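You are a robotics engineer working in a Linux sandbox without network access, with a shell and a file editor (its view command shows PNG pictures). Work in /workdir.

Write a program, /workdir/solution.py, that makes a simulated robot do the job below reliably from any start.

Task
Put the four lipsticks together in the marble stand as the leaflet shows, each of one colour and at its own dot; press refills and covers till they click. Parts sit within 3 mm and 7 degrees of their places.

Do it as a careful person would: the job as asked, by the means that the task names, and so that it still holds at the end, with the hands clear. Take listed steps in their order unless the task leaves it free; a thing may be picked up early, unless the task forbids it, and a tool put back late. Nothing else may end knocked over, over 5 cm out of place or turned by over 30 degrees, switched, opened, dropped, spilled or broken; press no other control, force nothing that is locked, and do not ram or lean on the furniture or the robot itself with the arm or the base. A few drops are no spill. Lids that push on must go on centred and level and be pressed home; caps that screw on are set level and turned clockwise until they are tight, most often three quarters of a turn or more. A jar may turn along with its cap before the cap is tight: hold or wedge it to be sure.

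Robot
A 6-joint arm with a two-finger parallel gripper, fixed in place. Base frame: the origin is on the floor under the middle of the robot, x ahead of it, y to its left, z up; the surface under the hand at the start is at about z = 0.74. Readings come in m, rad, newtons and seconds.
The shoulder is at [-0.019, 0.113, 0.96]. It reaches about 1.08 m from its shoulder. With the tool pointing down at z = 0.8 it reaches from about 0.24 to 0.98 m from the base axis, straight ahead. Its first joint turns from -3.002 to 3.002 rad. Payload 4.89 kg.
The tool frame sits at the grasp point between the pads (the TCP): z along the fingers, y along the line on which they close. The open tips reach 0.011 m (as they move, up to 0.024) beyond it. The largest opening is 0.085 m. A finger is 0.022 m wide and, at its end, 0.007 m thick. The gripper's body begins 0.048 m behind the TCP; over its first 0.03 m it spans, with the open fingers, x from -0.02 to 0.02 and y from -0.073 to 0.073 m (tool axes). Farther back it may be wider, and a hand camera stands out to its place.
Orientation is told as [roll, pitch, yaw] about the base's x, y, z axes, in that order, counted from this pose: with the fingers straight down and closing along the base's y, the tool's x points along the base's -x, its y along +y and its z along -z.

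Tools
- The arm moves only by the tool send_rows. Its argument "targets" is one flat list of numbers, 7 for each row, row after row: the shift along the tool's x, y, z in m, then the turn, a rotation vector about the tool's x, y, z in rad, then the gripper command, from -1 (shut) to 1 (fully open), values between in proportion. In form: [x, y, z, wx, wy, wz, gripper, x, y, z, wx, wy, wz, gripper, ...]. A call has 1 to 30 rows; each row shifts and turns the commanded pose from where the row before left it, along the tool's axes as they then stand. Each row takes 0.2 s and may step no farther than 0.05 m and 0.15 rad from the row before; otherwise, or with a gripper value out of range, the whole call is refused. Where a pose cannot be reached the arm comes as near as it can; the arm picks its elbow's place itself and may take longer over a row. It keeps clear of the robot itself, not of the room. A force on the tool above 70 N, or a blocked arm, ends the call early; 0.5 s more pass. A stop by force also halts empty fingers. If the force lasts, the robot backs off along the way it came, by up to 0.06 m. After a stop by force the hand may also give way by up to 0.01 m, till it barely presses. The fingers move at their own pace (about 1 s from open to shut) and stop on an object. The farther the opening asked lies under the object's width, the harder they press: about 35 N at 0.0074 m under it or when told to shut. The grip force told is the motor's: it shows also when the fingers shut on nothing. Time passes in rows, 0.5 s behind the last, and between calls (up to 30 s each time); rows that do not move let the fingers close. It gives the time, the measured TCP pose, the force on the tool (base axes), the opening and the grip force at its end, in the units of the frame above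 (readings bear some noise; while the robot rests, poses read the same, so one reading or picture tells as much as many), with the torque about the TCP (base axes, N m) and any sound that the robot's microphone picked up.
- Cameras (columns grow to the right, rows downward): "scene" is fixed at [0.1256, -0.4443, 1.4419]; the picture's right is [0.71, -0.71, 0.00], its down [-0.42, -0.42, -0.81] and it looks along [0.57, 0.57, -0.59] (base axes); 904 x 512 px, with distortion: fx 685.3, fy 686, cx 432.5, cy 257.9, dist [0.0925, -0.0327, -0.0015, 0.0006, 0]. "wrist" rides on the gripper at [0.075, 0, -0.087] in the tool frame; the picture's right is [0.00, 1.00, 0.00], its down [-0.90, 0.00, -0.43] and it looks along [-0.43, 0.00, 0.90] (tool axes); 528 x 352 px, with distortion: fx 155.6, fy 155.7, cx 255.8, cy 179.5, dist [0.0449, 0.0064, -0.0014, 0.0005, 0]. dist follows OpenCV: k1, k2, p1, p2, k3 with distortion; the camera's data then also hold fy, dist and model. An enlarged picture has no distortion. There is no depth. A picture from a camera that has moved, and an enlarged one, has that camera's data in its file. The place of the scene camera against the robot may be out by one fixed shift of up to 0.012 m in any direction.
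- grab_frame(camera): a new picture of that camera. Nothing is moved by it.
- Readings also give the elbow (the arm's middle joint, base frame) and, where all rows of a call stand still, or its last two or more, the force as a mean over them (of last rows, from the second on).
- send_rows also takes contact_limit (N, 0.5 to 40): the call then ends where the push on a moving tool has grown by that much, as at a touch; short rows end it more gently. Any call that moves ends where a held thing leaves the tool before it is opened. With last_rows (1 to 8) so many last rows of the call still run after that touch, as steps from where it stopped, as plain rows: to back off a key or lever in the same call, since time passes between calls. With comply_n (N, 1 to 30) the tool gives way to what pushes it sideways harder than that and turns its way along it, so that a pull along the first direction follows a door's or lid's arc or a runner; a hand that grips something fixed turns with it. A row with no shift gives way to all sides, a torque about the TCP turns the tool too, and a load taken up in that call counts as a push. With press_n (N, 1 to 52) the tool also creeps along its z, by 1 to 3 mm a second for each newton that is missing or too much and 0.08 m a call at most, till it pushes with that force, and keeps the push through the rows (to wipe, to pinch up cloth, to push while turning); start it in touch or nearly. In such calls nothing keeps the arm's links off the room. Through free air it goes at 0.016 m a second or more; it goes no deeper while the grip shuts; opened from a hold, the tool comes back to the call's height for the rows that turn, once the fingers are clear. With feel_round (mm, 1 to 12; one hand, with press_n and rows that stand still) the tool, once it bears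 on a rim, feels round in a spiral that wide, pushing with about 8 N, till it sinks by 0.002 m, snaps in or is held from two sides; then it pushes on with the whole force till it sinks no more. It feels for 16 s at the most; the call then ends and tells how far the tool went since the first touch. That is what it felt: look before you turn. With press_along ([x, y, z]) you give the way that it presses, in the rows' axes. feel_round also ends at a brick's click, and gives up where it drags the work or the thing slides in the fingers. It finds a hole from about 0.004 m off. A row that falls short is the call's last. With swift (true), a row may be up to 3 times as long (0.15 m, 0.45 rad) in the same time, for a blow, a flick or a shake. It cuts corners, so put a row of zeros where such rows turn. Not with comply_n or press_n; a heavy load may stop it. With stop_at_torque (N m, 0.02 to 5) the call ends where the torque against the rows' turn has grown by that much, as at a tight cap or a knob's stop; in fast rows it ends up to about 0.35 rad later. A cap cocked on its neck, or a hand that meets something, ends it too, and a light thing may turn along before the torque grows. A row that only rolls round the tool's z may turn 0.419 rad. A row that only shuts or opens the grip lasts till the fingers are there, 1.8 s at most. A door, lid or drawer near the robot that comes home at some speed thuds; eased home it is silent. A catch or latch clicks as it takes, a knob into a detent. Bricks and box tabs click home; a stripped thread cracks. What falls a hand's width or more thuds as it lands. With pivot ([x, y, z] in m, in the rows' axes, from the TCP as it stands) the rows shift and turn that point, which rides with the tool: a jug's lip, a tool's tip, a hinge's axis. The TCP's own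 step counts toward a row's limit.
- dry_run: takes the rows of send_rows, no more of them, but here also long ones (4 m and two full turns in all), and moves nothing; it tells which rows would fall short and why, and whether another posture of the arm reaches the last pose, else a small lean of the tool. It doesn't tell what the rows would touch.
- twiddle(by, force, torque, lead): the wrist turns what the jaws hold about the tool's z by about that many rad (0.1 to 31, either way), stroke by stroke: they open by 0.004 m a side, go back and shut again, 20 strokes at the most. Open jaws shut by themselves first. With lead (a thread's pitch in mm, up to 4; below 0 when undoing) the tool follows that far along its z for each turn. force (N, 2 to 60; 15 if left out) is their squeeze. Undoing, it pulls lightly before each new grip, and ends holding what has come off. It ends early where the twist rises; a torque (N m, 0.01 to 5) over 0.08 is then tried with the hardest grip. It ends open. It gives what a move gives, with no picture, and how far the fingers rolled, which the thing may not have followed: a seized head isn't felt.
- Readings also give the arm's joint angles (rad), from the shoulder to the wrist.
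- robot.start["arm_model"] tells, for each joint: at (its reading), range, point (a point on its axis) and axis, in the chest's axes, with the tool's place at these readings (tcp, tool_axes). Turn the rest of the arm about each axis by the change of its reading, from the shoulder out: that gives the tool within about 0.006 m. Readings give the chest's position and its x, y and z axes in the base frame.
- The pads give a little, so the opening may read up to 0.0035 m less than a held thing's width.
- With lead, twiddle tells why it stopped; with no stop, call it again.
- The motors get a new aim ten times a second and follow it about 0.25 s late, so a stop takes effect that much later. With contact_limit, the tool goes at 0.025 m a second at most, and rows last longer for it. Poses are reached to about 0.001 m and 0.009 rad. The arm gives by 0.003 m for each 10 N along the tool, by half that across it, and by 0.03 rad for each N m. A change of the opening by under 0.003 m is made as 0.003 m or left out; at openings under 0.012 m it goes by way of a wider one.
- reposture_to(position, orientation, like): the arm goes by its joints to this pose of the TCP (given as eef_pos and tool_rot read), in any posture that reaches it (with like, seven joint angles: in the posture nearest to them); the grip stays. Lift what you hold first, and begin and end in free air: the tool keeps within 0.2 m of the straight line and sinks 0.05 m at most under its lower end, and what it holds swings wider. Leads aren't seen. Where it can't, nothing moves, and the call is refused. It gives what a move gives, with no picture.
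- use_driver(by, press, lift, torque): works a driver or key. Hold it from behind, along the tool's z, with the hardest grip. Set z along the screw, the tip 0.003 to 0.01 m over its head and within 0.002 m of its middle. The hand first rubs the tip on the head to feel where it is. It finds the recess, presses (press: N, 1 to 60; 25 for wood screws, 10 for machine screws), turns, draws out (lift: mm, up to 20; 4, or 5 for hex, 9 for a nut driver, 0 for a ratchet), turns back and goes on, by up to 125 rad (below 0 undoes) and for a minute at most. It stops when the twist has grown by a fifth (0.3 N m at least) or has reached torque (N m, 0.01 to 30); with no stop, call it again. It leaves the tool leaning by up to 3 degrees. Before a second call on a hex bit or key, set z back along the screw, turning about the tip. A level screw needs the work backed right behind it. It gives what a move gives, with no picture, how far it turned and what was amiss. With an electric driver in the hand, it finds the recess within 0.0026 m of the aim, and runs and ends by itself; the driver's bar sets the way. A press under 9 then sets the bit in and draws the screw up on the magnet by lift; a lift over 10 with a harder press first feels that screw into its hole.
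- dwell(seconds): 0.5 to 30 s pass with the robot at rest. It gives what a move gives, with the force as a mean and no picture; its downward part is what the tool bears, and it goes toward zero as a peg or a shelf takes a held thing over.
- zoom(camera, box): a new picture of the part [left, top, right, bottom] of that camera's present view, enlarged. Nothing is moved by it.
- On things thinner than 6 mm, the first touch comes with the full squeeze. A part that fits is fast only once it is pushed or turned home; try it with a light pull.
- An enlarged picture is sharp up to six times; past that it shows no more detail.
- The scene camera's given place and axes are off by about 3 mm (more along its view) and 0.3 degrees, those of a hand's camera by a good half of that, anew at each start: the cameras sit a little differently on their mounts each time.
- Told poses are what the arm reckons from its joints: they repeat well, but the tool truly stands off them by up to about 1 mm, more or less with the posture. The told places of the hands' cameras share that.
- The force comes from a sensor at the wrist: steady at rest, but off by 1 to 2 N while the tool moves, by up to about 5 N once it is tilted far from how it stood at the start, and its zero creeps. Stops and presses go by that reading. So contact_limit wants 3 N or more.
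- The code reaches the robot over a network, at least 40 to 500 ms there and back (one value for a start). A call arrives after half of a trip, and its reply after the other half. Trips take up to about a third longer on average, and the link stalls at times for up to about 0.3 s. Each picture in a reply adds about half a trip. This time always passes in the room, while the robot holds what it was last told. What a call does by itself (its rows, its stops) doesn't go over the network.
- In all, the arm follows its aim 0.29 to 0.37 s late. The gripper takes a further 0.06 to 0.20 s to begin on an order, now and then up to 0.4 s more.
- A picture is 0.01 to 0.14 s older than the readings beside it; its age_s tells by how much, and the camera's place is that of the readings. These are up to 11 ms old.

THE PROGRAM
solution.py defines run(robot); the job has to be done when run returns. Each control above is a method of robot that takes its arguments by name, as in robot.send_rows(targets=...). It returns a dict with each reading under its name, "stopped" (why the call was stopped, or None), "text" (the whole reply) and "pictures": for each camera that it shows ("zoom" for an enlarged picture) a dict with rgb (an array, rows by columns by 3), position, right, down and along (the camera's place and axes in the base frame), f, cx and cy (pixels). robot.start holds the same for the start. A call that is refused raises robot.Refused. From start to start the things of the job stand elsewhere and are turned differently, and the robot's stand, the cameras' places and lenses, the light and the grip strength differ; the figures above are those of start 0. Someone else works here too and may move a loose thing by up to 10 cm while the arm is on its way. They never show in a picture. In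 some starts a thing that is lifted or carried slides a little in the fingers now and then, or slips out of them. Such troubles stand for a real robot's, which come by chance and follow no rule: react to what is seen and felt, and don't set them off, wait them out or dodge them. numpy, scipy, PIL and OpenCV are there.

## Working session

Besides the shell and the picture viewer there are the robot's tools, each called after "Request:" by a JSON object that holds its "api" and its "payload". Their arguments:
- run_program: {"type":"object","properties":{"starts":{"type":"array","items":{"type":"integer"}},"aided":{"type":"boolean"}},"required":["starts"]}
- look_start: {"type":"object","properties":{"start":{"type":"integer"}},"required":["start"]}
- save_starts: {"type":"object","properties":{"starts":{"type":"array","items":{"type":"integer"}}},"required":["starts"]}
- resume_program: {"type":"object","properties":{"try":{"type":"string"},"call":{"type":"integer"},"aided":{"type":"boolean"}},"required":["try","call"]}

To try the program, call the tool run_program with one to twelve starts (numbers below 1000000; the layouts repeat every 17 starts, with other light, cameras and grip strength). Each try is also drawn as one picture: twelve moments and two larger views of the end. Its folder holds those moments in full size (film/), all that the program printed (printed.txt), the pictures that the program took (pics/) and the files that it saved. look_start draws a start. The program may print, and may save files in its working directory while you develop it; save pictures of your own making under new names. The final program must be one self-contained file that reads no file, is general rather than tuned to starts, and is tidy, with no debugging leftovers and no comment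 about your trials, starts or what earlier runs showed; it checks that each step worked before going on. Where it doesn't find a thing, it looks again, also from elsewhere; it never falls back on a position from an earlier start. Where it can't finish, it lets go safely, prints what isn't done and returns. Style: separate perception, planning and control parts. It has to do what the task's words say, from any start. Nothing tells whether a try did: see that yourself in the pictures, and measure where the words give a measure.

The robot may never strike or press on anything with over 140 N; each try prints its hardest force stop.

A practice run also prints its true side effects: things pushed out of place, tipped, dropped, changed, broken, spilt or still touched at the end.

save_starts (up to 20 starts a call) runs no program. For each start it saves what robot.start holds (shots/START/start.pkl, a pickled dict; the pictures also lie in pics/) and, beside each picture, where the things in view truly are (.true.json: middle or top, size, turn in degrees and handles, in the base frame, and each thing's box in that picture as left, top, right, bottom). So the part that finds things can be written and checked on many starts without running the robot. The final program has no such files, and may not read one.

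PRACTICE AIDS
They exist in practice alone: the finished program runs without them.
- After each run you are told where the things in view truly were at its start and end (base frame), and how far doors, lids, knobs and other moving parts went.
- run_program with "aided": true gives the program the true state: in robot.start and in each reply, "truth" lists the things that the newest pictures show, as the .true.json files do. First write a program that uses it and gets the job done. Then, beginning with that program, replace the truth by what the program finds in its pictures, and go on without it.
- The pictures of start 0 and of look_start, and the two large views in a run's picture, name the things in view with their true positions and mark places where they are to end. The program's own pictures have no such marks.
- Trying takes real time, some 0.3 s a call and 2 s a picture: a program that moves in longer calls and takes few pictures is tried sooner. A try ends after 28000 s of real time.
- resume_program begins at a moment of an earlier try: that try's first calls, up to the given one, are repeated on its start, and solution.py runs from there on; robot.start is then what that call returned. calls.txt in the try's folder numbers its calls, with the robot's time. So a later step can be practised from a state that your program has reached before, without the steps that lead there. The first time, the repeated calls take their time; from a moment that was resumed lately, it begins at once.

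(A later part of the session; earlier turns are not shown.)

```bash
cd /workdir && cat src/20_views.py src/30_parts.py
```

```text
# ====================================================================== perception

def camera_pose(picture):
    axes = np.column_stack([picture["right"], picture["down"], picture["along"]])
    return frame(Rotation.from_matrix(axes).as_matrix(), picture["position"])


def mosaic(tiles):
    """One picture out of enlarged pictures that were taken from the same place."""
    if len(tiles) == 1:
        return tiles[0]
    focal = min(tile["f"] for tile in tiles)
    lows = [-np.array([tile["cx"], tile["cy"]]) * focal / tile["f"] for tile in tiles]
    highs = [low + np.array(tile["rgb"].shape[1::-1]) * focal / tile["f"] for low, tile in zip(lows, tiles)]
    origin = np.floor(np.min(lows, axis=0))
    size = tuple(int(n) for n in np.max(highs, axis=0) - origin)
    total, cover = np.zeros(size[::-1] + (3,), np.float32), np.zeros(size[::-1], np.float32)
    for tile, low in zip(tiles, lows):
        scale = focal / tile["f"]
        warp = np.column_stack([np.eye(2) * scale, low - origin + (scale - 1) / 2])
        inside = cv2.warpAffine(np.pad(np.ones(np.subtract(tile["rgb"].shape[:2], 4), np.float32), 2), warp, size)
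        rgb = cv2.warpAffine(np.float32(tile["rgb"]), warp, size, flags=cv2.INTER_CUBIC)
        shared = (inside > 0.99) & (cover > 0.99)
        if shared.sum() > 200:
            rgb *= np.median((total[shared] / cover[shared, None] + 1) / (rgb[shared] + 1))
        total += inside[..., None] * rgb
        cover += inside
    return dict(tiles[0], rgb=np.clip(total / np.maximum(cover, 1e-3)[..., None], 0, 255), covered=cover > 0.5,
                f=focal, cx=-origin[0], cy=-origin[1])


class View:
    """One picture, with the camera pose that it was taken from."""

    def __init__(self, picture, mount=np.eye(4), tool=None, opening=FULL_OPENING):
        self.rgb = np.asarray(picture["rgb"], np.float32)
        self.told = camera_pose(picture)
        self.pose = self.told @ mount
        self.focal = picture["f"]
        self.centre = np.array([picture["cx"], picture["cy"]]) - 0.5
        self.radial = picture.get("dist", (0, 0))[:2]
        self.size = np.array(self.rgb.shape[1::-1])
        self.tool = tool
        self.free = np.float32(picture.get("covered", np.ones(self.rgb.shape[:2])))
        if tool is not None:
            for low, high in finger_blocks(opening):
                self.hide(Box(tool, low - MM, high + MM).corners())
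            self.hide(Box(tool, np.array([-20, -75, -100]) * MM, np.array([20, 75, -38]) * MM).corners())

    def project(self, points):
        """Pixels of the points; those behind the camera land far outside."""
        local = (points - self.pose[:3, 3]) @ self.pose[:3, :3]
        flat = local[..., :2] / np.maximum(local[..., 2:], 1e-3)
        if self.radial[0]:
            spread = np.minimum(dot(flat, flat), 4)[..., None]
            flat = flat * (1 + self.radial[0] * spread + self.radial[1] * spread ** 2 * (spread < 2))
        return np.clip(self.focal * flat + self.centre, -1e4, 1e4)

    def hide(self, corners):
        """Mark the outline of a near thing as blocking the view."""
        hull = cv2.convexHull(self.project(corners).astype(np.int32))
        cv2.fillConvexPoly(self.free, hull, 0)

    def sample(self, image, pixels, method=cv2.INTER_LINEAR):
        """Values of an image at the pixels (rows, columns, 2); zero outside it."""
        return cv2.remap(image, pixels.astype(np.float32), None, method)

    def sees(self, points):
        pixels = self.project(points).reshape(-1, 1, 2)
        inside = np.all((pixels > 4) & (pixels < self.size - 5), axis=-1)
        return (inside & (self.sample(self.free, pixels) > 0.99)).reshape(points.shape[:-1])

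    def find_edges(self, points, tangents, reach):
        """Look across each outline point for the picture's edge, at most `reach` away.

        Returns the direction across the outline, how far along it the edge lies,
        and a weight that is zero where there is no edge.
        """
        rays = points - self.pose[:3, 3]
        across = unit(np.cross(rays, tangents))
        pixels = self.project(points)
        along = unit(self.project(points + 0.1 * MM * tangents) - pixels)
        normal = along[:, ::-1] * (1, -1)
        scale = dot(self.project(points + 0.1 * MM * across) - pixels, normal) / (0.1 * MM)
        normal, scale = normal * np.sign(scale)[:, None], np.maximum(np.abs(scale), 1)
        span = np.clip(reach * scale, 1.5, 40)[:, None]
        steps = np.arange(-np.ceil(span.max()) - 3, np.ceil(span.max()) + 3.1, 0.5)
        lines = pixels[:, None] + steps[:, None] * normal[:, None]
        profile = sum(self.sample(self.rgb, lines + side * along[:, None], cv2.INTER_CUBIC)
                      for side in (-1.5, 0, 1.5)) / 3
        slope = norm(gaussian_filter1d(profile, 1.4, axis=1, order=1))
        peak = (slope >= np.roll(slope, 1, axis=1)) & (slope > np.roll(slope, -1, axis=1))
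        merit = slope * peak * (np.abs(steps) <= span) * np.exp(-(steps / span) ** 2)
        best, row = np.clip(merit.argmax(axis=1), 1, len(steps) - 2), np.arange(len(points))
        before, top, after = (slope[row, best + k] for k in (-1, 0, 1))
        found = steps[best] + np.clip(0.25 * (before - after) / np.minimum(before - 2 * top + after, -1e-6), -0.5, 0.5)
        weight = np.clip((top - 1.5) / 5, 0, 1) * (merit.max(axis=1) > 0)
        return across, found / scale, weight, 1 / scale


def edge_equations(view, pose, outline, reach, blockers=()):
    """Linear equations for a twist of a body (6) and of the camera's mount (6)."""
    points, tangents = apply(pose, outline[0]), outline[1] @ pose[:3, :3].T
    keep = view.sees(points)
    if len(blockers):
        sight = unit(view.pose[:3, 3] - points)[:, None] * (np.arange(1.5, 70, 3) * MM)[:, None]
        keep &= distance_to(blockers, points[:, None] + sight).min(axis=1) > -0.3 * MM
    if not keep.any():
        return np.zeros((0, 12)), np.zeros(0), np.zeros(0), np.zeros(0)
    points = points[keep]
    across, miss, weight, pixel = view.find_edges(points, tangents[keep], reach)

    def lever(origin):
        axes = origin[:3, :3]
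        return np.hstack([across @ axes, np.cross(points - origin[:3, 3], across) @ axes])

    return np.hstack([lever(pose), -lever(view.pose)]), miss, weight, pixel


def solve_edges(equations, reach, spread, drift):
    """Robust least squares with a prior; returns the step and the share of edges that fit."""
    rows, miss, weight, pixel = (np.concatenate(column) for column in zip(*equations))
    noise, prior = 0.1 * MM + 0.5 * pixel, 1 / np.square(spread)
    step = np.zeros(len(spread))
    rows = rows[:, :len(spread)]
    for softness in (1, 0.5, 0.3, 0.2, 0.2):
        trust = weight / noise ** 2 / (1 + ((miss - rows @ step) / np.maximum(softness * reach, noise / 2)) ** 2)
        step = np.linalg.solve(rows.T @ (rows * trust[:, None]) + np.diag(prior),
                               rows.T @ (trust * miss) - prior * drift)
    fitting = (np.abs(miss - rows @ step) < 0.15 * MM + pixel) & (weight > 0.2)
    return step, fitting.sum() / max(len(miss), 20)


def fit_outline(views, pose, outline_for, reaches, spread, blockers=()):
    """Move a body until its outline lies on the pictures' edges; returns the pose and the fit's share."""
    drift, share = np.zeros(6), 0.0
    for reach in np.array(reaches) * MM:
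        equations = [edge_equations(view, pose, outline_for(apply(invert(pose), view.pose[:3, 3])), reach, blockers)
                     for view in views]
        step, share = solve_edges(equations, reach, spread, drift)
        pose, drift = twisted(pose, step), drift + step
    return pose, share


def table_spread(shift, yaw, lift=0.01 * MM, lean=1e-5):
    """Prior for a thing that rests on a level top."""
    return np.array([shift, shift, lift, lean, lean, yaw])


def search_outline(views, pose, outline, offsets):
    """Fit a thing that stands on the desk from several starting places and keep the best fit."""
    spread = table_spread(0.03, 0.05)
    starts = [fit_outline(views, pose @ frame(position=offset), lambda eye: outline, (18, 10, 4), spread)
              for offset in offsets]
    return fit_outline(views, max(starts, key=lambda fit: fit[1])[0], lambda eye: outline, (4, 2, 2), spread)


def calibrate(views, board, stand):
    """Fit the board, the stand and the error of the hand camera's mount together."""
    mount, drift = np.eye(4), np.zeros(18)
    spread = np.concatenate([table_spread(0.02, 0.05, 0.01, 3e-4), [3 * MM] * 3 + [0.006] * 3,
                             table_spread(0.02, 0.05)])
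    share = 0.0
    for reach in np.array([8, 6, 4, 3, 2, 1.5, 1, 1]) * MM:
        equations = []
        for view in views:
            rows, *rest = edge_equations(view, board, BOARD_OUTLINE, reach)
            equations.append((np.hstack([rows, 0 * rows[:, :6]]), *rest))
            rows, *rest = edge_equations(view, stand, STAND_OUTLINE, reach)
            shared = rows[:, :6] * (0, 0, 1, 0, 0, 0)
            equations.append((np.hstack([shared, rows[:, 6:], rows[:, :6]]), *rest))
        step, share = solve_edges(equations, reach, spread, drift)
        drift += step
        board, mount, stand = twisted(board, step[:6]), twisted(mount, step[6:12]), twisted(stand, step[12:])
        stand[2, 3] = board[2, 3]
        for view in views:
            view.pose = view.told @ mount
    return board, stand, mount, share


def top_down(view, pose, xs, ys):
    """The picture redrawn on the x-y plane of a pose, with a mask of what it covers."""
    points = apply(pose, grid(xs, ys, [0])).reshape(len(xs), len(ys), 3)
    pixels = view.project(points)
    return view.sample(view.rgb, pixels), view.sample(view.free, pixels) > 0.99


def match_pattern(view, around, blocks, half_size, search, angles, cell):
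    """Find a level pattern of (block, brightness, woodiness) near a pose; returns the pose and the match."""
    def cells(half):
        return np.arange(-round(half / cell), round(half / cell) + 1) * cell

    xs, ys = np.meshgrid(cells(half_size[0]), cells(half_size[1]), indexing="ij")
    pattern = np.zeros((2,) + xs.shape, np.float32)
    for (low, high), *look in blocks:
        pattern[:, (xs >= low[0]) & (xs <= high[0]) & (ys >= low[1]) & (ys <= high[1])] = np.array(look)[:, None]
    best = (around, -1.0)
    for angle in angles:
        pose = twisted(around, [0, 0, 0, 0, 0, angle])
        xs, ys = cells(half_size[0] + search), cells(half_size[1] + search)
        rgb, covered = top_down(view, shifted(pose, UP * 18 * MM), xs, ys)
        if covered.sum() < 100:
            continue
        looks = np.log(rgb.mean(axis=2) + 10), np.clip(np.log((rgb[..., 0] + 10) / (rgb[..., 2] + 10)), -0.3, 1)
        match = sum(cv2.matchTemplate(np.where(covered, look, look[covered].mean()) + 1e-3 * np.float32(xs)[:, None],
                                      wanted, cv2.TM_CCOEFF_NORMED) for look, wanted in zip(looks, pattern)) / 2
        _, score, _, (column, row) = cv2.minMaxLoc(match)
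        if score > best[1]:
            offset = (np.array([row, column]) - (np.array(match.shape) - 1) / 2) * cell
            best = (twisted(pose, [*offset, 0, 0, 0, 0]), score)
    return best


def find_board(view, around, search, angles, cell):
    """The dark board with its white trays, on the wooden desk."""
    blocks = [(DESK, 0.8, 1), (BOARD, 0, 0), (WIDE_TRAY, 1, 0.4), (NARROW_TRAY, 1, 0.4), (STAND, 0.8, 0.4)]
    return match_pattern(view, around, blocks, (0.13, 0.39), search, angles, cell)


def find_stand(view, around, search, angles):
    """The bright stand with its dark holes, on the dark board."""
    holes = [((centre - 9 * MM, centre + 9 * MM), 0.4, 0.4) for centre in STAND_HOLES]
    blocks = [(BOARD, 0, 0), (STAND, 0.8, 0.4)] + holes
    return match_pattern(view, shifted(around, UP * 16 * MM), blocks, (0.05, 0.11), search, angles, 2 * MM)


# How materials look once white is white: mean and covariance of log(R/G), log(B/G) and log(brightness).
LOOKS = np.array([
#LOOKS
    (0.79, 0.11, -0.63, 0.0480, 0.0083, 0.0465, 0.0084, -0.0022, 0.0936),  # red
    (0.44, 0.15, -0.32, 0.0028, 0.0018, 0.0038, 0.0057, 0.0046, 0.0774),  # pink
    (0.54, -0.35, -0.30, 0.0045, -0.0047, 0.0077, 0.0122, -0.0260, 0.0857),  # orange
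    (0.30, 0.36, -0.91, 0.0092, 0.0104, 0.0142, 0.0206, 0.0133, 0.0640),  # purple
    (0.19, -0.40, -0.51, 0.0031, -0.0034, -0.0018, 0.0106, -0.0056, 0.0547),  # gold
    (0.02, 0.04, -1.25, 0.0025, -0.0037, 0.0030, 0.0074, -0.0097, 0.0610),  # black
    (0.11, -0.17, -0.27, 0.0007, -0.0004, -0.0012, 0.0011, -0.0017, 0.0395),  # wood
    (-0.05, 0.09, -0.89, 0.0008, -0.0007, 0.0011, 0.0013, -0.0029, 0.0335),  # slate
    (0.01, -0.00, -0.15, 0.0003, -0.0001, -0.0011, 0.0004, 0.0005, 0.0445),  # white
#END
])


def measure_white(views, board):
    """The colour of the wide tray's top, which is white."""
    points = apply(board, grid(np.linspace(-0.025, 0.025, 8), np.linspace(0.13, 0.33, 20), [WIDE_TRAY[1, 2]]))
    samples = [view.sample(view.rgb, view.project(points)[None])[0, view.sees(points)] for view in views]
    white = np.median(np.vstack(samples), axis=0)
    return white / white.mean()


def colour_features(rgb, white):
    logs = np.log(rgb / np.float32(white) + 8)
    return np.stack([logs[..., 0] - logs[..., 1], logs[..., 2] - logs[..., 1], logs.max(axis=-1) - 5.4], axis=-1)


def material_votes(rgb, white):
    """For the four paints, gold and black: from 1 where a pixel is of it to -1 where it is not."""
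    features, likelihoods = colour_features(rgb, white), []
    for look in LOOKS:
        root = np.linalg.cholesky(np.linalg.inv(look[[[3, 4, 5], [4, 6, 7], [5, 7, 8]]]))
        off = (features - np.float32(look[:3])) @ np.float32(root)
        likelihoods.append(np.float32(np.prod(np.diag(root))) * (1 + np.einsum("...k,...k", off, off) / 8) ** -5.5)
    total = sum(likelihoods)
    return np.stack([(2 * likelihood - total) / (total + 0.05) for likelihood in likelihoods[:6]], axis=-1)


class Clues:
    """What each pixel of a view says about the materials, and how far the furniture is there."""

    def __init__(self, view, white, furniture, shrink=1):
        self.view, self.shrink = view, shrink
        size = tuple(int(n) for n in view.size // shrink)
        rgb, free = (cv2.resize(image[:size[1] * shrink, :size[0] * shrink], size, interpolation=cv2.INTER_AREA)
                     for image in (view.rgb, view.free))
        self.votes = np.pad(material_votes(rgb, white), ((1, 1), (1, 1), (0, 0)))
        coarse = np.subtract(size, 1) // 2 + 1
        pixels = (np.dstack(np.meshgrid(*map(np.arange, coarse))) * 2 + 1) * shrink - 0.5
        rays = np.float32(unit(np.dstack([(pixels - view.centre) / view.focal, np.ones(coarse[::-1])])) @ view.pose[:3, :3].T)
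        depth = np.full(rays.shape[:2], 9.0)
        for box in furniture:
            depth = np.minimum(depth, box.entry(view.pose[:3, 3], rays))
        depth = depth.repeat(2, axis=0).repeat(2, axis=1)[:size[1], :size[0]]
        self.depth = np.pad(np.float32(depth + 3 * MM) * (free > 0.99), 1)

    def at(self, points, channels):
        """The votes at the points, and which of the points are in sight."""
        pixels = ((self.view.project(points) + 0.5) / self.shrink + 1).astype(int)
        rows, columns = np.clip(pixels[..., 1], 0, len(self.depth) - 1), np.clip(pixels[..., 0], 0, len(self.depth.T) - 1)
        return self.votes[rows, columns, channels], norm(points - self.view.pose[:3, 3]) < self.depth[rows, columns]


def support_for(clues, kind, colour, middles, axes):
    """How well the pictures bear out a part at each pose: net supporting area, and area in sight."""
    shape = SHAPES[kind]
    points, normals, materials = shape.skin
    channels = np.array([COLOURS.index(colour), 4, 5])[materials]
    support, area = np.zeros((2, len(middles)))
    for clue in clues:
        sight = unit(clue.view.pose[:3, 3] - middles)
        poses = axis_frame(axes, middles, sight)
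        votes, seen = clue.at(apply_each(poses, points - UP * shape.length / 2), channels)
        weights = np.maximum(np.einsum("nj,njk->nk", sight, poses[:, :3, :3]) @ normals.T, 0) * seen
        support, area = support + dot(weights, votes), area + weights.sum(axis=1)
    return support, area


def improve_pose(clues, kind, colour, middle, axis, spread, random):
    """Random search round a pose; `spread` is for shifts across, shifts upward and turns."""
    for scale in (1, 0.8, 0.6, 0.45, 0.3, 0.2):
        noise = random.normal(size=(2, 120, 3)) * scale
        middles = middle + noise[0] * (spread[0], spread[0], spread[1])
        axes = unit(axis + noise[1] * spread[2])
        best = np.argsort(support_for(clues, kind, colour, middles, axes)[0])[-10:]
        middle, axis = middles[best].mean(axis=0), unit(axes[best].mean(axis=0))
    return middle, axis


@dataclass
class Sighting:
    part: Part
    support: float
    share: float


def sighting(clues, kind, colour, middle, axis):
    (support,), (area,) = support_for(clues, kind, colour, middle[None], axis[None])
    pose = axis_frame(axis, middle - axis * SHAPES[kind].length / 2)
    return Sighting(Part(kind, colour, pose), support, support / max(area, 2e-4))


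def resting_poses(room, kind, seed):
    """Middles and axes of ways in which a part could lie or stand with its paint at the seed."""
    shape = SHAPES[kind]
    painted = (14, 20, 26) if kind == "refill" else (-10, 0, 10)
    bearing, along, across = grid(np.arange(0, 360, 15) * DEG, np.array(painted) * MM, (-4 * MM, 0, 4 * MM)).T
    axes = heading(bearing)
    middles = seed - axes * along[:, None] + np.cross(UP, axes) * across[:, None]
    ends = [room.floor(middles + side * 0.3 * shape.length * axes) for side in (-1, 1)]
    middles[:, 2] = (ends[0] + ends[1]) / 2 + shape.radius
    axes[:, 2] = np.clip((ends[1] - ends[0]) / (0.7 * shape.length), -0.5, 0.5)
    feet = seed + grid(*[np.linspace(-9 * MM, 9 * MM, 5)] * 2, [0])
    feet[:, 2] = room.floor(feet)
    holes = room.holes()
    feet = np.vstack([feet, holes[norm((holes - seed)[:, :2]) < 25 * MM]]) + UP * shape.length / 2
    upright = np.tile(UP, (len(feet), 1))
    return np.vstack([middles, feet, feet]), np.vstack([unit(axes), upright, -upright])


def paint_seeds(clues, room, colour, middle, half, count):
    """Places in a stretch of the desk where the pictures agree on a paint."""
    xs, ys = (np.arange(-h, h, 4 * MM) for h in half)
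    points = middle * (1, 1, 0) + grid(xs, ys, [0]) @ room.board[:3, :3].T
    points = (points + UP * room.floor(points)[:, None])[:, None] + UP * np.array([[8], [16], [26], [38]]) * MM
    total, views = np.zeros((2,) + points.shape[:2])
    for clue in clues:
        votes, seen = clue.at(points, COLOURS.index(colour))
        total, views = total + (votes + 0.5) * seen, views + seen
    agreement = cv2.GaussianBlur((total / (views + 0.7)).reshape(len(xs), len(ys), -1), (0, 0), 0.7).reshape(total.shape)
    points, agreement = points[np.arange(len(points)), agreement.argmax(axis=1)], agreement.max(axis=1)
    points, agreement = points[agreement > 0], agreement[agreement > 0]
    agreement[distance_to(room.bystanders(), points) < 0] = 0
    seeds = []
    while len(seeds) < count and agreement.any():
        seeds.append(points[agreement.argmax()])
        agreement[norm((points - seeds[-1])[:, :2]) < 24 * MM] = 0
    return seeds


def sightings_at(clues, room, kind, colour, seed, random):
    """The best pose of a part at a seed, and the same turned end for end."""
    clues = [clue for clue in clues if clue.at(seed + UP * 10 * MM, 0)[1]]
    middles, axes = resting_poses(room, kind, seed)
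    support, area = support_for(clues, kind, colour, middles, axes)
    best = support.argmax()
    if support[best] <= -0.1 * area[best]:
        return []
    spread = (3 * MM, 1.5 * MM if len(clues) > 1 else 0.3 * MM, 0.12)
    middle, axis = improve_pose(clues, kind, colour, middles[best], axes[best], spread, random)
    poses = [(middle, axis)]
    if kind != "refill":
        poses.append(improve_pose(clues, kind, colour, middle, -axis, np.multiply(spread, 0.6), random))
    return [sighting(clues, kind, colour, *pose) for pose in poses]


def overlapping(first, second):
    return distance_to(first.solids(), second.spine()).min() < 2 * MM


def find_parts(clues, room, colour, kinds, middle, half):
    """The most likely poses of the parts of one colour; a kind that does not show is left out."""
    random = np.random.default_rng(0)
    seeds = paint_seeds(clues, room, colour, middle, half, 3 * len(kinds) + 1)
    choices = [[found for seed in seeds for found in sightings_at(clues, room, kind, colour, seed, random)
                if found.share > 0.15] + [None] for kind in kinds]
    best, best_support = [], 0
    for choice in itertools.product(*choices):
        choice = [found for found in choice if found]
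        support = sum(found.support + 1e-4 for found in choice)
        if support > best_support and not any(overlapping(a.part, b.part) for a, b in itertools.combinations(choice, 2)):
            best, best_support = choice, support
    return best


def read_dots(views, stand, white):
    """The hole in the stand for each colour, from the dots beside the holes."""
    patch = grid(*[np.linspace(-3 * MM, 3 * MM, 4)] * 2, [0])
    misfit = np.zeros((len(STAND_DOTS), len(COLOURS)))
    for index, centre in enumerate(STAND_DOTS):
        points = apply(stand, centre + patch)
        samples = [view.sample(view.rgb, view.project(points)[None])[0, view.sees(points)] for view in views]
        chroma = colour_features(np.median(np.vstack(samples), axis=0), white)[:2]
        misfit[index] = norm(LOOKS[:len(COLOURS), :2] - chroma) ** 2
    order = min(itertools.permutations(range(len(COLOURS))), key=lambda order: misfit[order, range(len(order))].sum())
    return dict(zip(COLOURS, order))


def trace_part(views, part, blockers, reaches=(2, 1.2, 0.8, 0.6), spread=(2 * MM, 2 * MM, 2 * MM, 0.08, 0.08, 1e-5)):
    """Sharpen a part's pose on its edges; returns the part and the share of its outline that was found."""
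    pose, share = fit_outline(views, part.pose, part.shape.outline, reaches, np.array(spread),
                              solids_near(blockers, part.middle, 0.09))
    return part.at(pose), share


def settled(room, part):
    """The part put exactly upright or level on the top that it rests on, if it nearly is."""
    shape, middle = part.shape, part.middle
    if abs(part.axis[2]) > np.cos(10 * DEG):
        holes = room.holes()
        hole = holes[norm((holes - middle)[:, :2]).argmin()]
        floor = hole[2] if norm((hole - middle)[:2]) < 3 * MM else room.floor(middle[None])[0]
        axis, height = UP * np.sign(part.axis[2]), floor + shape.length / 2
    else:
        axis, height = unit(part.axis * (1, 1, 0)), room.floor(middle[None])[0] + shape.radius
    if angle_between(axis, part.axis) > 5 * DEG or abs(height - middle[2]) > 2 * MM:
        return part
    return part.at(axis_frame(axis, (*middle[:2], height) - axis * shape.length / 2))


def between_pads(part, tool):
    """The part squared up between the pads, its y along the line on which they close."""
    across = tool[:3, 1]
    axis = unit(part.axis - across * dot(part.axis, across))
    middle = part.middle - across * dot(part.middle - tool[:3, 3], across)
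    return part.at(axis_frame(axis, middle - axis * part.shape.length / 2, np.cross(across, axis)))


def trace_held(view, part):
    spread = (3 * MM, 0.3 * MM, 3 * MM, 0.01, 0.1, 1e-5)
    return trace_part([view], between_pads(part, view.tool), [], (3, 2, 1.2, 0.8, 0.5, 0.4), spread)
```

```bash
cd /workdir && cat src/40_arm.py src/50_grasp.py
```

```text
# ======================================================================== planning

class Kinematics:
    """Forward and inverse kinematics, for many poses at once."""

    def __init__(self, shoulder):
        self.shoulder = np.asarray(shoulder, float)

    def links(self, joints):
        """Elbow, first and second wrist points, and the tool's pose."""
        pan, lift, elbow, pitch, swing, spin = (q[..., None] for q in np.moveaxis(joints, -1, 0))
        out, side = heading(pan[..., 0]), heading(pan[..., 0] + np.pi / 2)
        knee = self.shoulder + UPPER_ARM * (np.sin(lift) * out + np.cos(lift) * UP)
        first = knee + FOREARM * (np.sin(lift + elbow) * out + np.cos(lift + elbow) * UP)
        link = np.cos(pitch - lift - elbow) * out + np.sin(pitch - lift - elbow) * UP
        z = np.cos(swing) * side + np.sin(swing) * np.cross(side, link)
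        x = -np.cos(spin) * link - np.sin(spin) * np.cross(z, link)
        second = first + WRIST_OFFSET * side
        tool = frame(np.stack([x, np.cross(z, x), z], axis=-1), second + WRIST_LINK * link + HAND_LENGTH * z)
        return knee, first, second, tool

    def forward(self, joints):
        return self.links(joints)[3]

    def inverse(self, poses):
        """Joint angles, and whether they reach the pose within their ranges."""
        x, z = poses[..., :3, 0], poses[..., :3, 2]
        wrist = poses[..., :3, 3] - HAND_LENGTH * z - self.shoulder
        radius = np.maximum(norm(wrist[..., :2]), WRIST_OFFSET)
        pan = np.arctan2(wrist[..., 1], wrist[..., 0]) - np.arcsin(WRIST_OFFSET / radius)
        out, side = heading(pan), heading(pan + np.pi / 2)
        link = unit(np.cross(z, side))
        far, high = dot(wrist - WRIST_LINK * link, out), (wrist - WRIST_LINK * link)[..., 2]
        bend = (far ** 2 + high ** 2 - UPPER_ARM ** 2 - FOREARM ** 2) / (2 * UPPER_ARM * FOREARM)
        elbow = np.arccos(np.clip(bend, -1, 1))
        lift = np.arctan2(far, high) - np.arctan2(FOREARM * np.sin(elbow), UPPER_ARM + FOREARM * np.cos(elbow))
        joints = np.stack([pan, lift, elbow, np.arctan2(link[..., 2], dot(link, out)) + lift + elbow,
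                           np.arccos(np.clip(dot(z, side), -1, 1)),
                           np.arctan2(-dot(x, np.cross(z, link)), -dot(x, link))], axis=-1)
        return joints, np.all((joints > JOINT_LOW) & (joints < JOINT_HIGH), axis=-1) & (radius > 0.25)

    def clearance(self, poses, opening, solids):
        """Room round the arm and the hand behind its fingers, at each pose; negative where out of reach."""
        joints, reached = self.inverse(poses)
        knee, first, second, _ = self.links(joints)
        centres, radii = hand_balls(opening)
        hand = apply_each(poses, centres)
        link = unit(poses[:, :3, 3] - HAND_LENGTH * poses[:, :3, 2] - second)
        forearm = np.stack([knee + (first - knee) * k for k in np.linspace(0, 1.02, 9)], axis=1)
        wrist = np.stack([first + (second - first) * k for k in (-0.2, 0.5, 1)]
                         + [second + link * k for k in (-0.03, 0.05)], axis=1)
        room = np.minimum((distance_to(solids, hand) - radii).min(axis=1),
                          distance_to(solids, np.hstack([forearm, wrist])).min(axis=1) - 0.065)
        own = (norm(hand[:, :, None] - forearm[:, None]).min(axis=2) - radii - 0.055).min(axis=1)
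        return np.where(reached, np.minimum(room, own), -1.0)


def finger_points(opening, step=5 * MM):
    return np.vstack([surface_points(low, high, step) for low, high in finger_blocks(opening)])


def stepped(curve, stride=0.045):
    """Poses along curve(0..1), close enough together to be rows."""
    count = 1
    while True:
        poses = curve(np.linspace(0, 1, count + 1))
        steps = invert(poses[:-1]) @ poses[1:]
        excess = max(norm(steps[:, :3, 3]).max() / stride, norm(turn_vector(steps[:, :3, :3])).max() / 0.14)
        if excess <= 1 or count > 300:
            return poses[1:]
        count = max(count + 1, int(count * excess))


def straight(start, goal, stride=0.045):
    spin, shift = turn_vector(start[:3, :3].T @ goal[:3, :3]), goal[:3, 3] - start[:3, 3]
    return stepped(lambda t: frame(start[:3, :3] @ turn(t[:, None] * spin), start[:3, 3] + t[:, None] * shift), stride)


def plan_route(arm, start, goal, opening, solids, load=np.zeros((0, 3))):
    """A clear path between two poses in free air, or None.  `load` are points of a held part."""
    points = np.vstack([finger_points(opening, 12 * MM), load])

    def room_along(path):
        return np.minimum(arm.clearance(path, opening, solids), distance_to(solids, apply_each(path, points)).min(axis=1))

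    def swing(a, b, stride):
        first, last = arm.inverse(a)[0], arm.inverse(b)[0]
        return stepped(lambda t: arm.forward(first + t[:, None] * (last - first)), stride)

    def raised(pose, rise, draw):
        inward = unit((arm.shoulder - pose[:3, 3]) * (1, 1, 0))
        return shifted(pose, UP * rise + inward * draw)

    ends = room_along(np.array([start, goal]))
    detours = [(0, 0), (0.03, 0), (0.03, 0.04), (0.07, 0.02), (0.06, 0.10), (0.13, 0.05), (0.12, 0.18), (0.22, 0.15)]
    for margin in (20 * MM, 8 * MM):
        for leave, arrive in sorted(itertools.product(detours, detours), key=np.sum):
            stops = [start, raised(start, *leave), raised(goal, *arrive), goal]
            if not arm.inverse(np.array(stops[1:]))[1].all():
                continue
            fine = np.vstack([swing(a, b, 0.02) for a, b in zip(stops, stops[1:])])
            needed = np.minimum(margin, np.minimum(ends[0] - MM + 0.2 * norm(fine[:, :3, 3] - start[:3, 3]),
                                                   ends[1] - MM + 0.2 * norm(fine[:, :3, 3] - goal[:3, 3])))
            if np.all(room_along(fine) >= needed):
                return np.vstack([swing(a, b, 0.045) for a, b in zip(stops, stops[1:]) if a is not b])
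    return None


def tool_axes(yaw, pitch=0.0, roll=0.0):
    """Fingers down, the camera behind them; a positive pitch swings the fingers forward."""
    yaw, pitch, roll = np.broadcast_arrays(yaw, pitch, roll)
    angles = np.stack([yaw, -pitch, roll], axis=-1)
    return Rotation.from_euler("ZYX", angles).as_matrix() @ TOOL_DOWN


def plan_viewpoint(arm, camera, start, target, direction, distance, solids, axes=None):
    """A tool pose from which the hand camera sees `target` from about `direction`, past the fingers."""
    bearing = np.arctan2(*(target - arm.shoulder)[1::-1])
    yaw, pitch, roll = grid(np.arange(-90, 91, 15), np.arange(-20, 51, 10), (-20, 0, 20)).T * DEG
    rotations = tool_axes(bearing + yaw, pitch, roll)
    sights = unit(unit(direction) + grid(*[np.linspace(-0.9, 0.9, 13)] * 2, [0]))
    local = np.einsum("sj,rjk->rsk", sights, rotations @ camera[:3, :3])
    above, aside = np.arctan2(-local[..., 1], local[..., 2]), np.arctan2(local[..., 0], local[..., 2])
    rotation, sight = np.nonzero((above > 8 * DEG) & (above < 30 * DEG) & (np.abs(aside) < 22 * DEG))
    poses = frame(rotations[rotation], target - distance * sights[sight] - rotations[rotation] @ camera[:3, 3])
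    joints, reached = arm.inverse(poses)
    cost = (4 * angle_between(sights[sight], direction) + np.abs(above[rotation, sight] - 20 * DEG)
            + 0.5 * np.abs(aside[rotation, sight]) + 0.5 * np.abs(roll[rotation]))
    if axes is None:
        cost += 0.3 * np.abs(yaw[rotation]) + 0.1 * norm(joints - arm.inverse(start)[0])
    else:
        cost += 2 * norm(turn_vector(axes.T @ rotations))[rotation]
    order = [k for k in np.argsort(cost) if reached[k] and joints[k, 2] > 0.4]
    tips = finger_points(FULL_OPENING, 20 * MM)
    for first in range(0, len(order), 100):
        batch = poses[order[first:first + 100]]
        room = np.minimum(arm.clearance(batch, FULL_OPENING, solids), distance_to(solids, apply_each(batch, tips)).min(axis=1))
        if (room > 25 * MM).any():
            return batch[np.argmax(room > 25 * MM)]
    return None


@dataclass
class Grasp:
    """A way to hold a part: the tool's pose, the pose over it, and how wide the fingers pass the part."""
    pose: np.ndarray
    above: np.ndarray
    width: float
    opening: float
    cost: float


def side_grips(kind):
    """Tool poses in the part's frame that hold it across its axis.

    Returns the poses, how poor a hold each is, and which leave the part free to be pushed home.
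    """
    shape = SHAPES[kind]
    depths = np.array([3, 5, shape.radius / MM - 1.3, 11, 16]) * MM
    lean, flip, depth, height = grid(np.arange(0, 151, 15) * DEG, (1, -1), depths, np.arange(-4, 50, 3.5) * MM).T
    along = np.column_stack([np.sin(lean), 0 * lean, -np.cos(lean)])
    across = np.column_stack([np.cos(lean), 0 * lean, np.sin(lean)])
    tip = np.column_stack([depth - PAD_HALF_WIDTH * np.abs(np.cos(lean)), 0 * lean, height])
    stations = np.arange(*shape.grip, 0.5 * MM)
    offsets = stations[:, None] * UP - tip[:, None]
    behind = -dot(offsets, along[:, None])
    touching = (np.abs(dot(offsets, across[:, None])) < PAD_HALF_WIDTH) & (behind > 0) & (behind < PAD_LENGTH)
    contact = touching.sum(axis=1) * 0.5 * MM
    off_middle = np.abs(touching @ stations / np.maximum(touching.sum(axis=1), 1) - shape.length / 2)
    poses = axis_frame(along, tip - along * tip_reach(2 * shape.radius), -flip[:, None] * across)
    costs = (np.maximum(1 - contact / (17 * MM), 0) * 3 + np.maximum(1 - depth / (8 * MM), 0) * 3
             + off_middle / (40 * MM))
    bare = max(-HOME[kind] if kind == "case" else shape.grip[0], 0) + 2 * MM
    placeable = (height - PAD_HALF_WIDTH * np.sin(lean) > bare) & (lean < 80 * DEG)
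    sound = contact > 7 * MM
    return poses[sound], costs[sound], placeable[sound]


def end_grips(kind):
    """Tool poses in the part's frame that hold it by its two ends."""
    shape = SHAPES[kind]
    lean, flip, depth = grid(np.arange(-30, 31, 15) * DEG, (1, -1), np.array([2, 6]) * MM).T
    middle = UP * shape.length / 2 + X_AXIS * (depth - tip_reach(shape.length))[:, None]
    return axis_frame(np.tile(X_AXIS, (len(lean), 1)), middle, flip[:, None] * Y_AXIS)[lean == 0]


def spun(pose, grips, step):
    """Every grip at every turn round the part's axis: (grips, turns, 4, 4)."""
    return pose @ frame(turn(UP * np.arange(0, 2 * np.pi - 1e-6, step)[:, None])) @ grips[:, None]


def posture_costs(arm, poses):
    """Cheap costs of tool poses; infinite where the arm cannot take them."""
    joints, reached = arm.inverse(poses)
    costs = (np.maximum(0.6 - joints[..., 2], 0) * 2 + np.maximum(np.abs(joints[..., 5]) - 2.5, 0)
             + np.maximum(np.abs(joints[..., 4] - np.pi / 2) - 0.7, 0) + 2 * np.abs(poses[..., 2, 1]))
    return np.where(reached & (poses[..., 2, 2] < -0.25), costs, np.inf)


def way_in(poses):
    """The direction, as near to straight up as the fingers' plane allows, from which the hand comes."""
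    return unit(UP - poses[..., :3, 1] * poses[..., 2:3, 1])


def crowding(arm, poses, width, gap, solids, rise):
    """Costs of the lack of room round each pose and the way in to it; infinite where something is hit."""
    opening, way = width + 2 * gap, way_in(poses)
    nearby = solids_near(solids, poses[0, :3, 3], 0.16)
    points = np.vstack([finger_points(opening) + UP * (tip_reach(width) - tip_reach(opening)),
                        finger_points(width, 12 * MM)])
    costs = np.full(len(poses), np.inf)
    rooms = [distance_to(nearby, apply_each(poses, points)).min(axis=1)]
    clear = rooms[0] > 0.8 * MM
    if clear.any():
        poses, way = poses[clear], way[clear]
        fingers = np.min([distance_to(nearby, apply_each(shifted(poses, way * back), points)).min(axis=1)
                          for back in np.array([4, 12, 24, 40]) * MM], axis=0)
        body = np.min([arm.clearance(shifted(poses, way * back), opening, solids) for back in (0, rise)], axis=0)
        penalty = 2.5 * np.maximum(1 - fingers / (4.5 * MM), 0) + 2 * np.maximum(1 - body / (14 * MM), 0)
        costs[clear] = np.where((fingers > 0.8 * MM) & (body > 2 * MM), penalty, np.inf)
    return costs


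def cheapest_grasps(arm, poses, costs, width, solids, rise, gaps=(5 * MM, 2 * MM)):
    """Yields (index, Grasp) for the poses that have room, cheapest first."""
    order = np.argsort(costs)[:np.isfinite(costs).sum()]
    waiting = []
    for first in range(0, len(order), 60):
        batch = order[first:first + 60]
        totals = costs[batch] + [crowding(arm, poses[batch], width, gap, solids, rise) + (gaps[0] - gap) / (5 * MM)
                                 for gap in gaps]
        waiting += [(total, index, gaps[k]) for total, index, k in zip(totals.min(axis=0), batch, totals.argmin(axis=0))
                    if np.isfinite(total)]
        waiting.sort(reverse=True)
        while waiting and (first + 60 >= len(order) or waiting[-1][0] <= costs[order[first + 60]]):
            total, index, gap = waiting.pop()
            pose = poses[index]
            yield index, Grasp(pose, shifted(pose, way_in(pose) * rise), width, width + 2 * gap, total)


def plan_release(arm, target, grip, width, solids, rise, step=15 * DEG):
    """The best way to hold a part at a target pose with a given grip, or None."""
    poses = spun(target, grip[None], step)[0]
    return next(cheapest_grasps(arm, poses, posture_costs(arm, poses), width, solids, rise, (3 * MM,)), (0, None))[1]


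def plan_transfer(arm, part, grips, costs, width, solids, targets, target_solids, rise):
    """The cheapest pair of grasps that takes a part from where it is to one of the targets, or None."""
    poses = spun(part.pose, grips, 10 * DEG)
    ends = np.array([posture_costs(arm, spun(target, grips, 15 * DEG)).min(axis=1) for target in targets])
    totals = posture_costs(arm, poses) + (costs + ends.min(axis=0))[:, None]
    best, best_cost, releases = None, np.inf, {}
    for index, grasp in cheapest_grasps(arm, poses.reshape(-1, 4, 4), totals.ravel(), width, solids, 45 * MM):
        if grasp.cost >= best_cost or len(releases) > 25:
            break
        grip = index // poses.shape[1]
        if grip not in releases:
            options = [(plan_release(arm, targets[k], grips[grip], width, target_solids, rise), targets[k])
                       for k in np.argsort(ends[:, grip])[:4]]
            releases[grip] = min((option for option in options if option[0]), key=lambda o: o[0].cost, default=None)
        if releases[grip]:
            cost = grasp.cost - ends[:, grip].min() + releases[grip][0].cost
            if cost < best_cost:
                best, best_cost = Transfer(grasp, *releases[grip], cost), cost
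    return best


@dataclass
class Transfer:
    pick: Grasp
    release: Grasp
    target: np.ndarray
    cost: float


def plan_fitting(arm, room, part, home):
    """Take a part straight to its place in the stand."""
    grips, costs, placeable = side_grips(part.kind)
    lean = np.arccos(-grips[:, 2, 2])
    costs = costs + np.abs(lean - 35 * DEG) + 0.5 * (grips[:, 2, 0] > 0.01)
    solids = room.solids(without=[(part.kind, part.colour)])
    others = room.solids(without=[(kind, part.colour) for kind in SHAPES])
    others += [solid for kind in SHAPES if kind != part.kind and (kind, part.colour) in room.parts
               and norm((room.parts[kind, part.colour].middle - home[:3, 3])[:2]) > 10 * MM
               for solid in room.parts[kind, part.colour].solids()]
    return plan_transfer(arm, part, grips[placeable], costs[placeable], 2 * part.shape.radius, solids,
                         [home], others, 60 * MM)


def spare_places(arm, room, part):
    """Poses on the free desk in front of the board in which a part is easy to take for fitting."""
    spots = apply(room.board, grid((-0.19, -0.23, -0.27), np.arange(-0.3, 0.31, 0.06), [part.shape.radius]))
    others = [other.middle for other in room.parts.values() if other is not part]
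    space = np.minimum(norm(spots[:, None] - np.reshape(others, (-1, 3))).min(axis=1, initial=1), 0.11)
    reach = norm((spots - arm.shoulder)[:, :2])
    order = np.argsort(-20 * space + 2 * np.abs(reach - 0.55) + 0.5 * norm(spots - part.middle))
    places = []
    for spot in spots[order[:2]]:
        bearing = np.arctan2(*(spot - arm.shoulder)[1::-1])
        for axis in heading(bearing + np.array([100, -100, 135, -135]) * DEG):
            places.append(axis_frame(axis, spot - axis * part.shape.length / 2))
    return places


def plan_setting_aside(arm, room, part):
    """Lay a part on the free desk, from where it can be taken with a better grip."""
    solids, places = room.solids(without=[(part.kind, part.colour)]), spare_places(arm, room, part)
    grips, costs, _ = side_grips(part.kind)
    plans = [plan_transfer(arm, part, grips, costs + 0.5 * np.abs(grips[:, 2, 2]), 2 * part.shape.radius,
                           solids, places, solids, 45 * MM)]
    if part.kind != "refill":
        grips = end_grips(part.kind)
        plans.append(plan_transfer(arm, part, grips, np.full(len(grips), 1.5), part.shape.length,
                                   solids, places, solids, 45 * MM))
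    return min(filter(None, plans), key=lambda plan: plan.cost, default=None)
```

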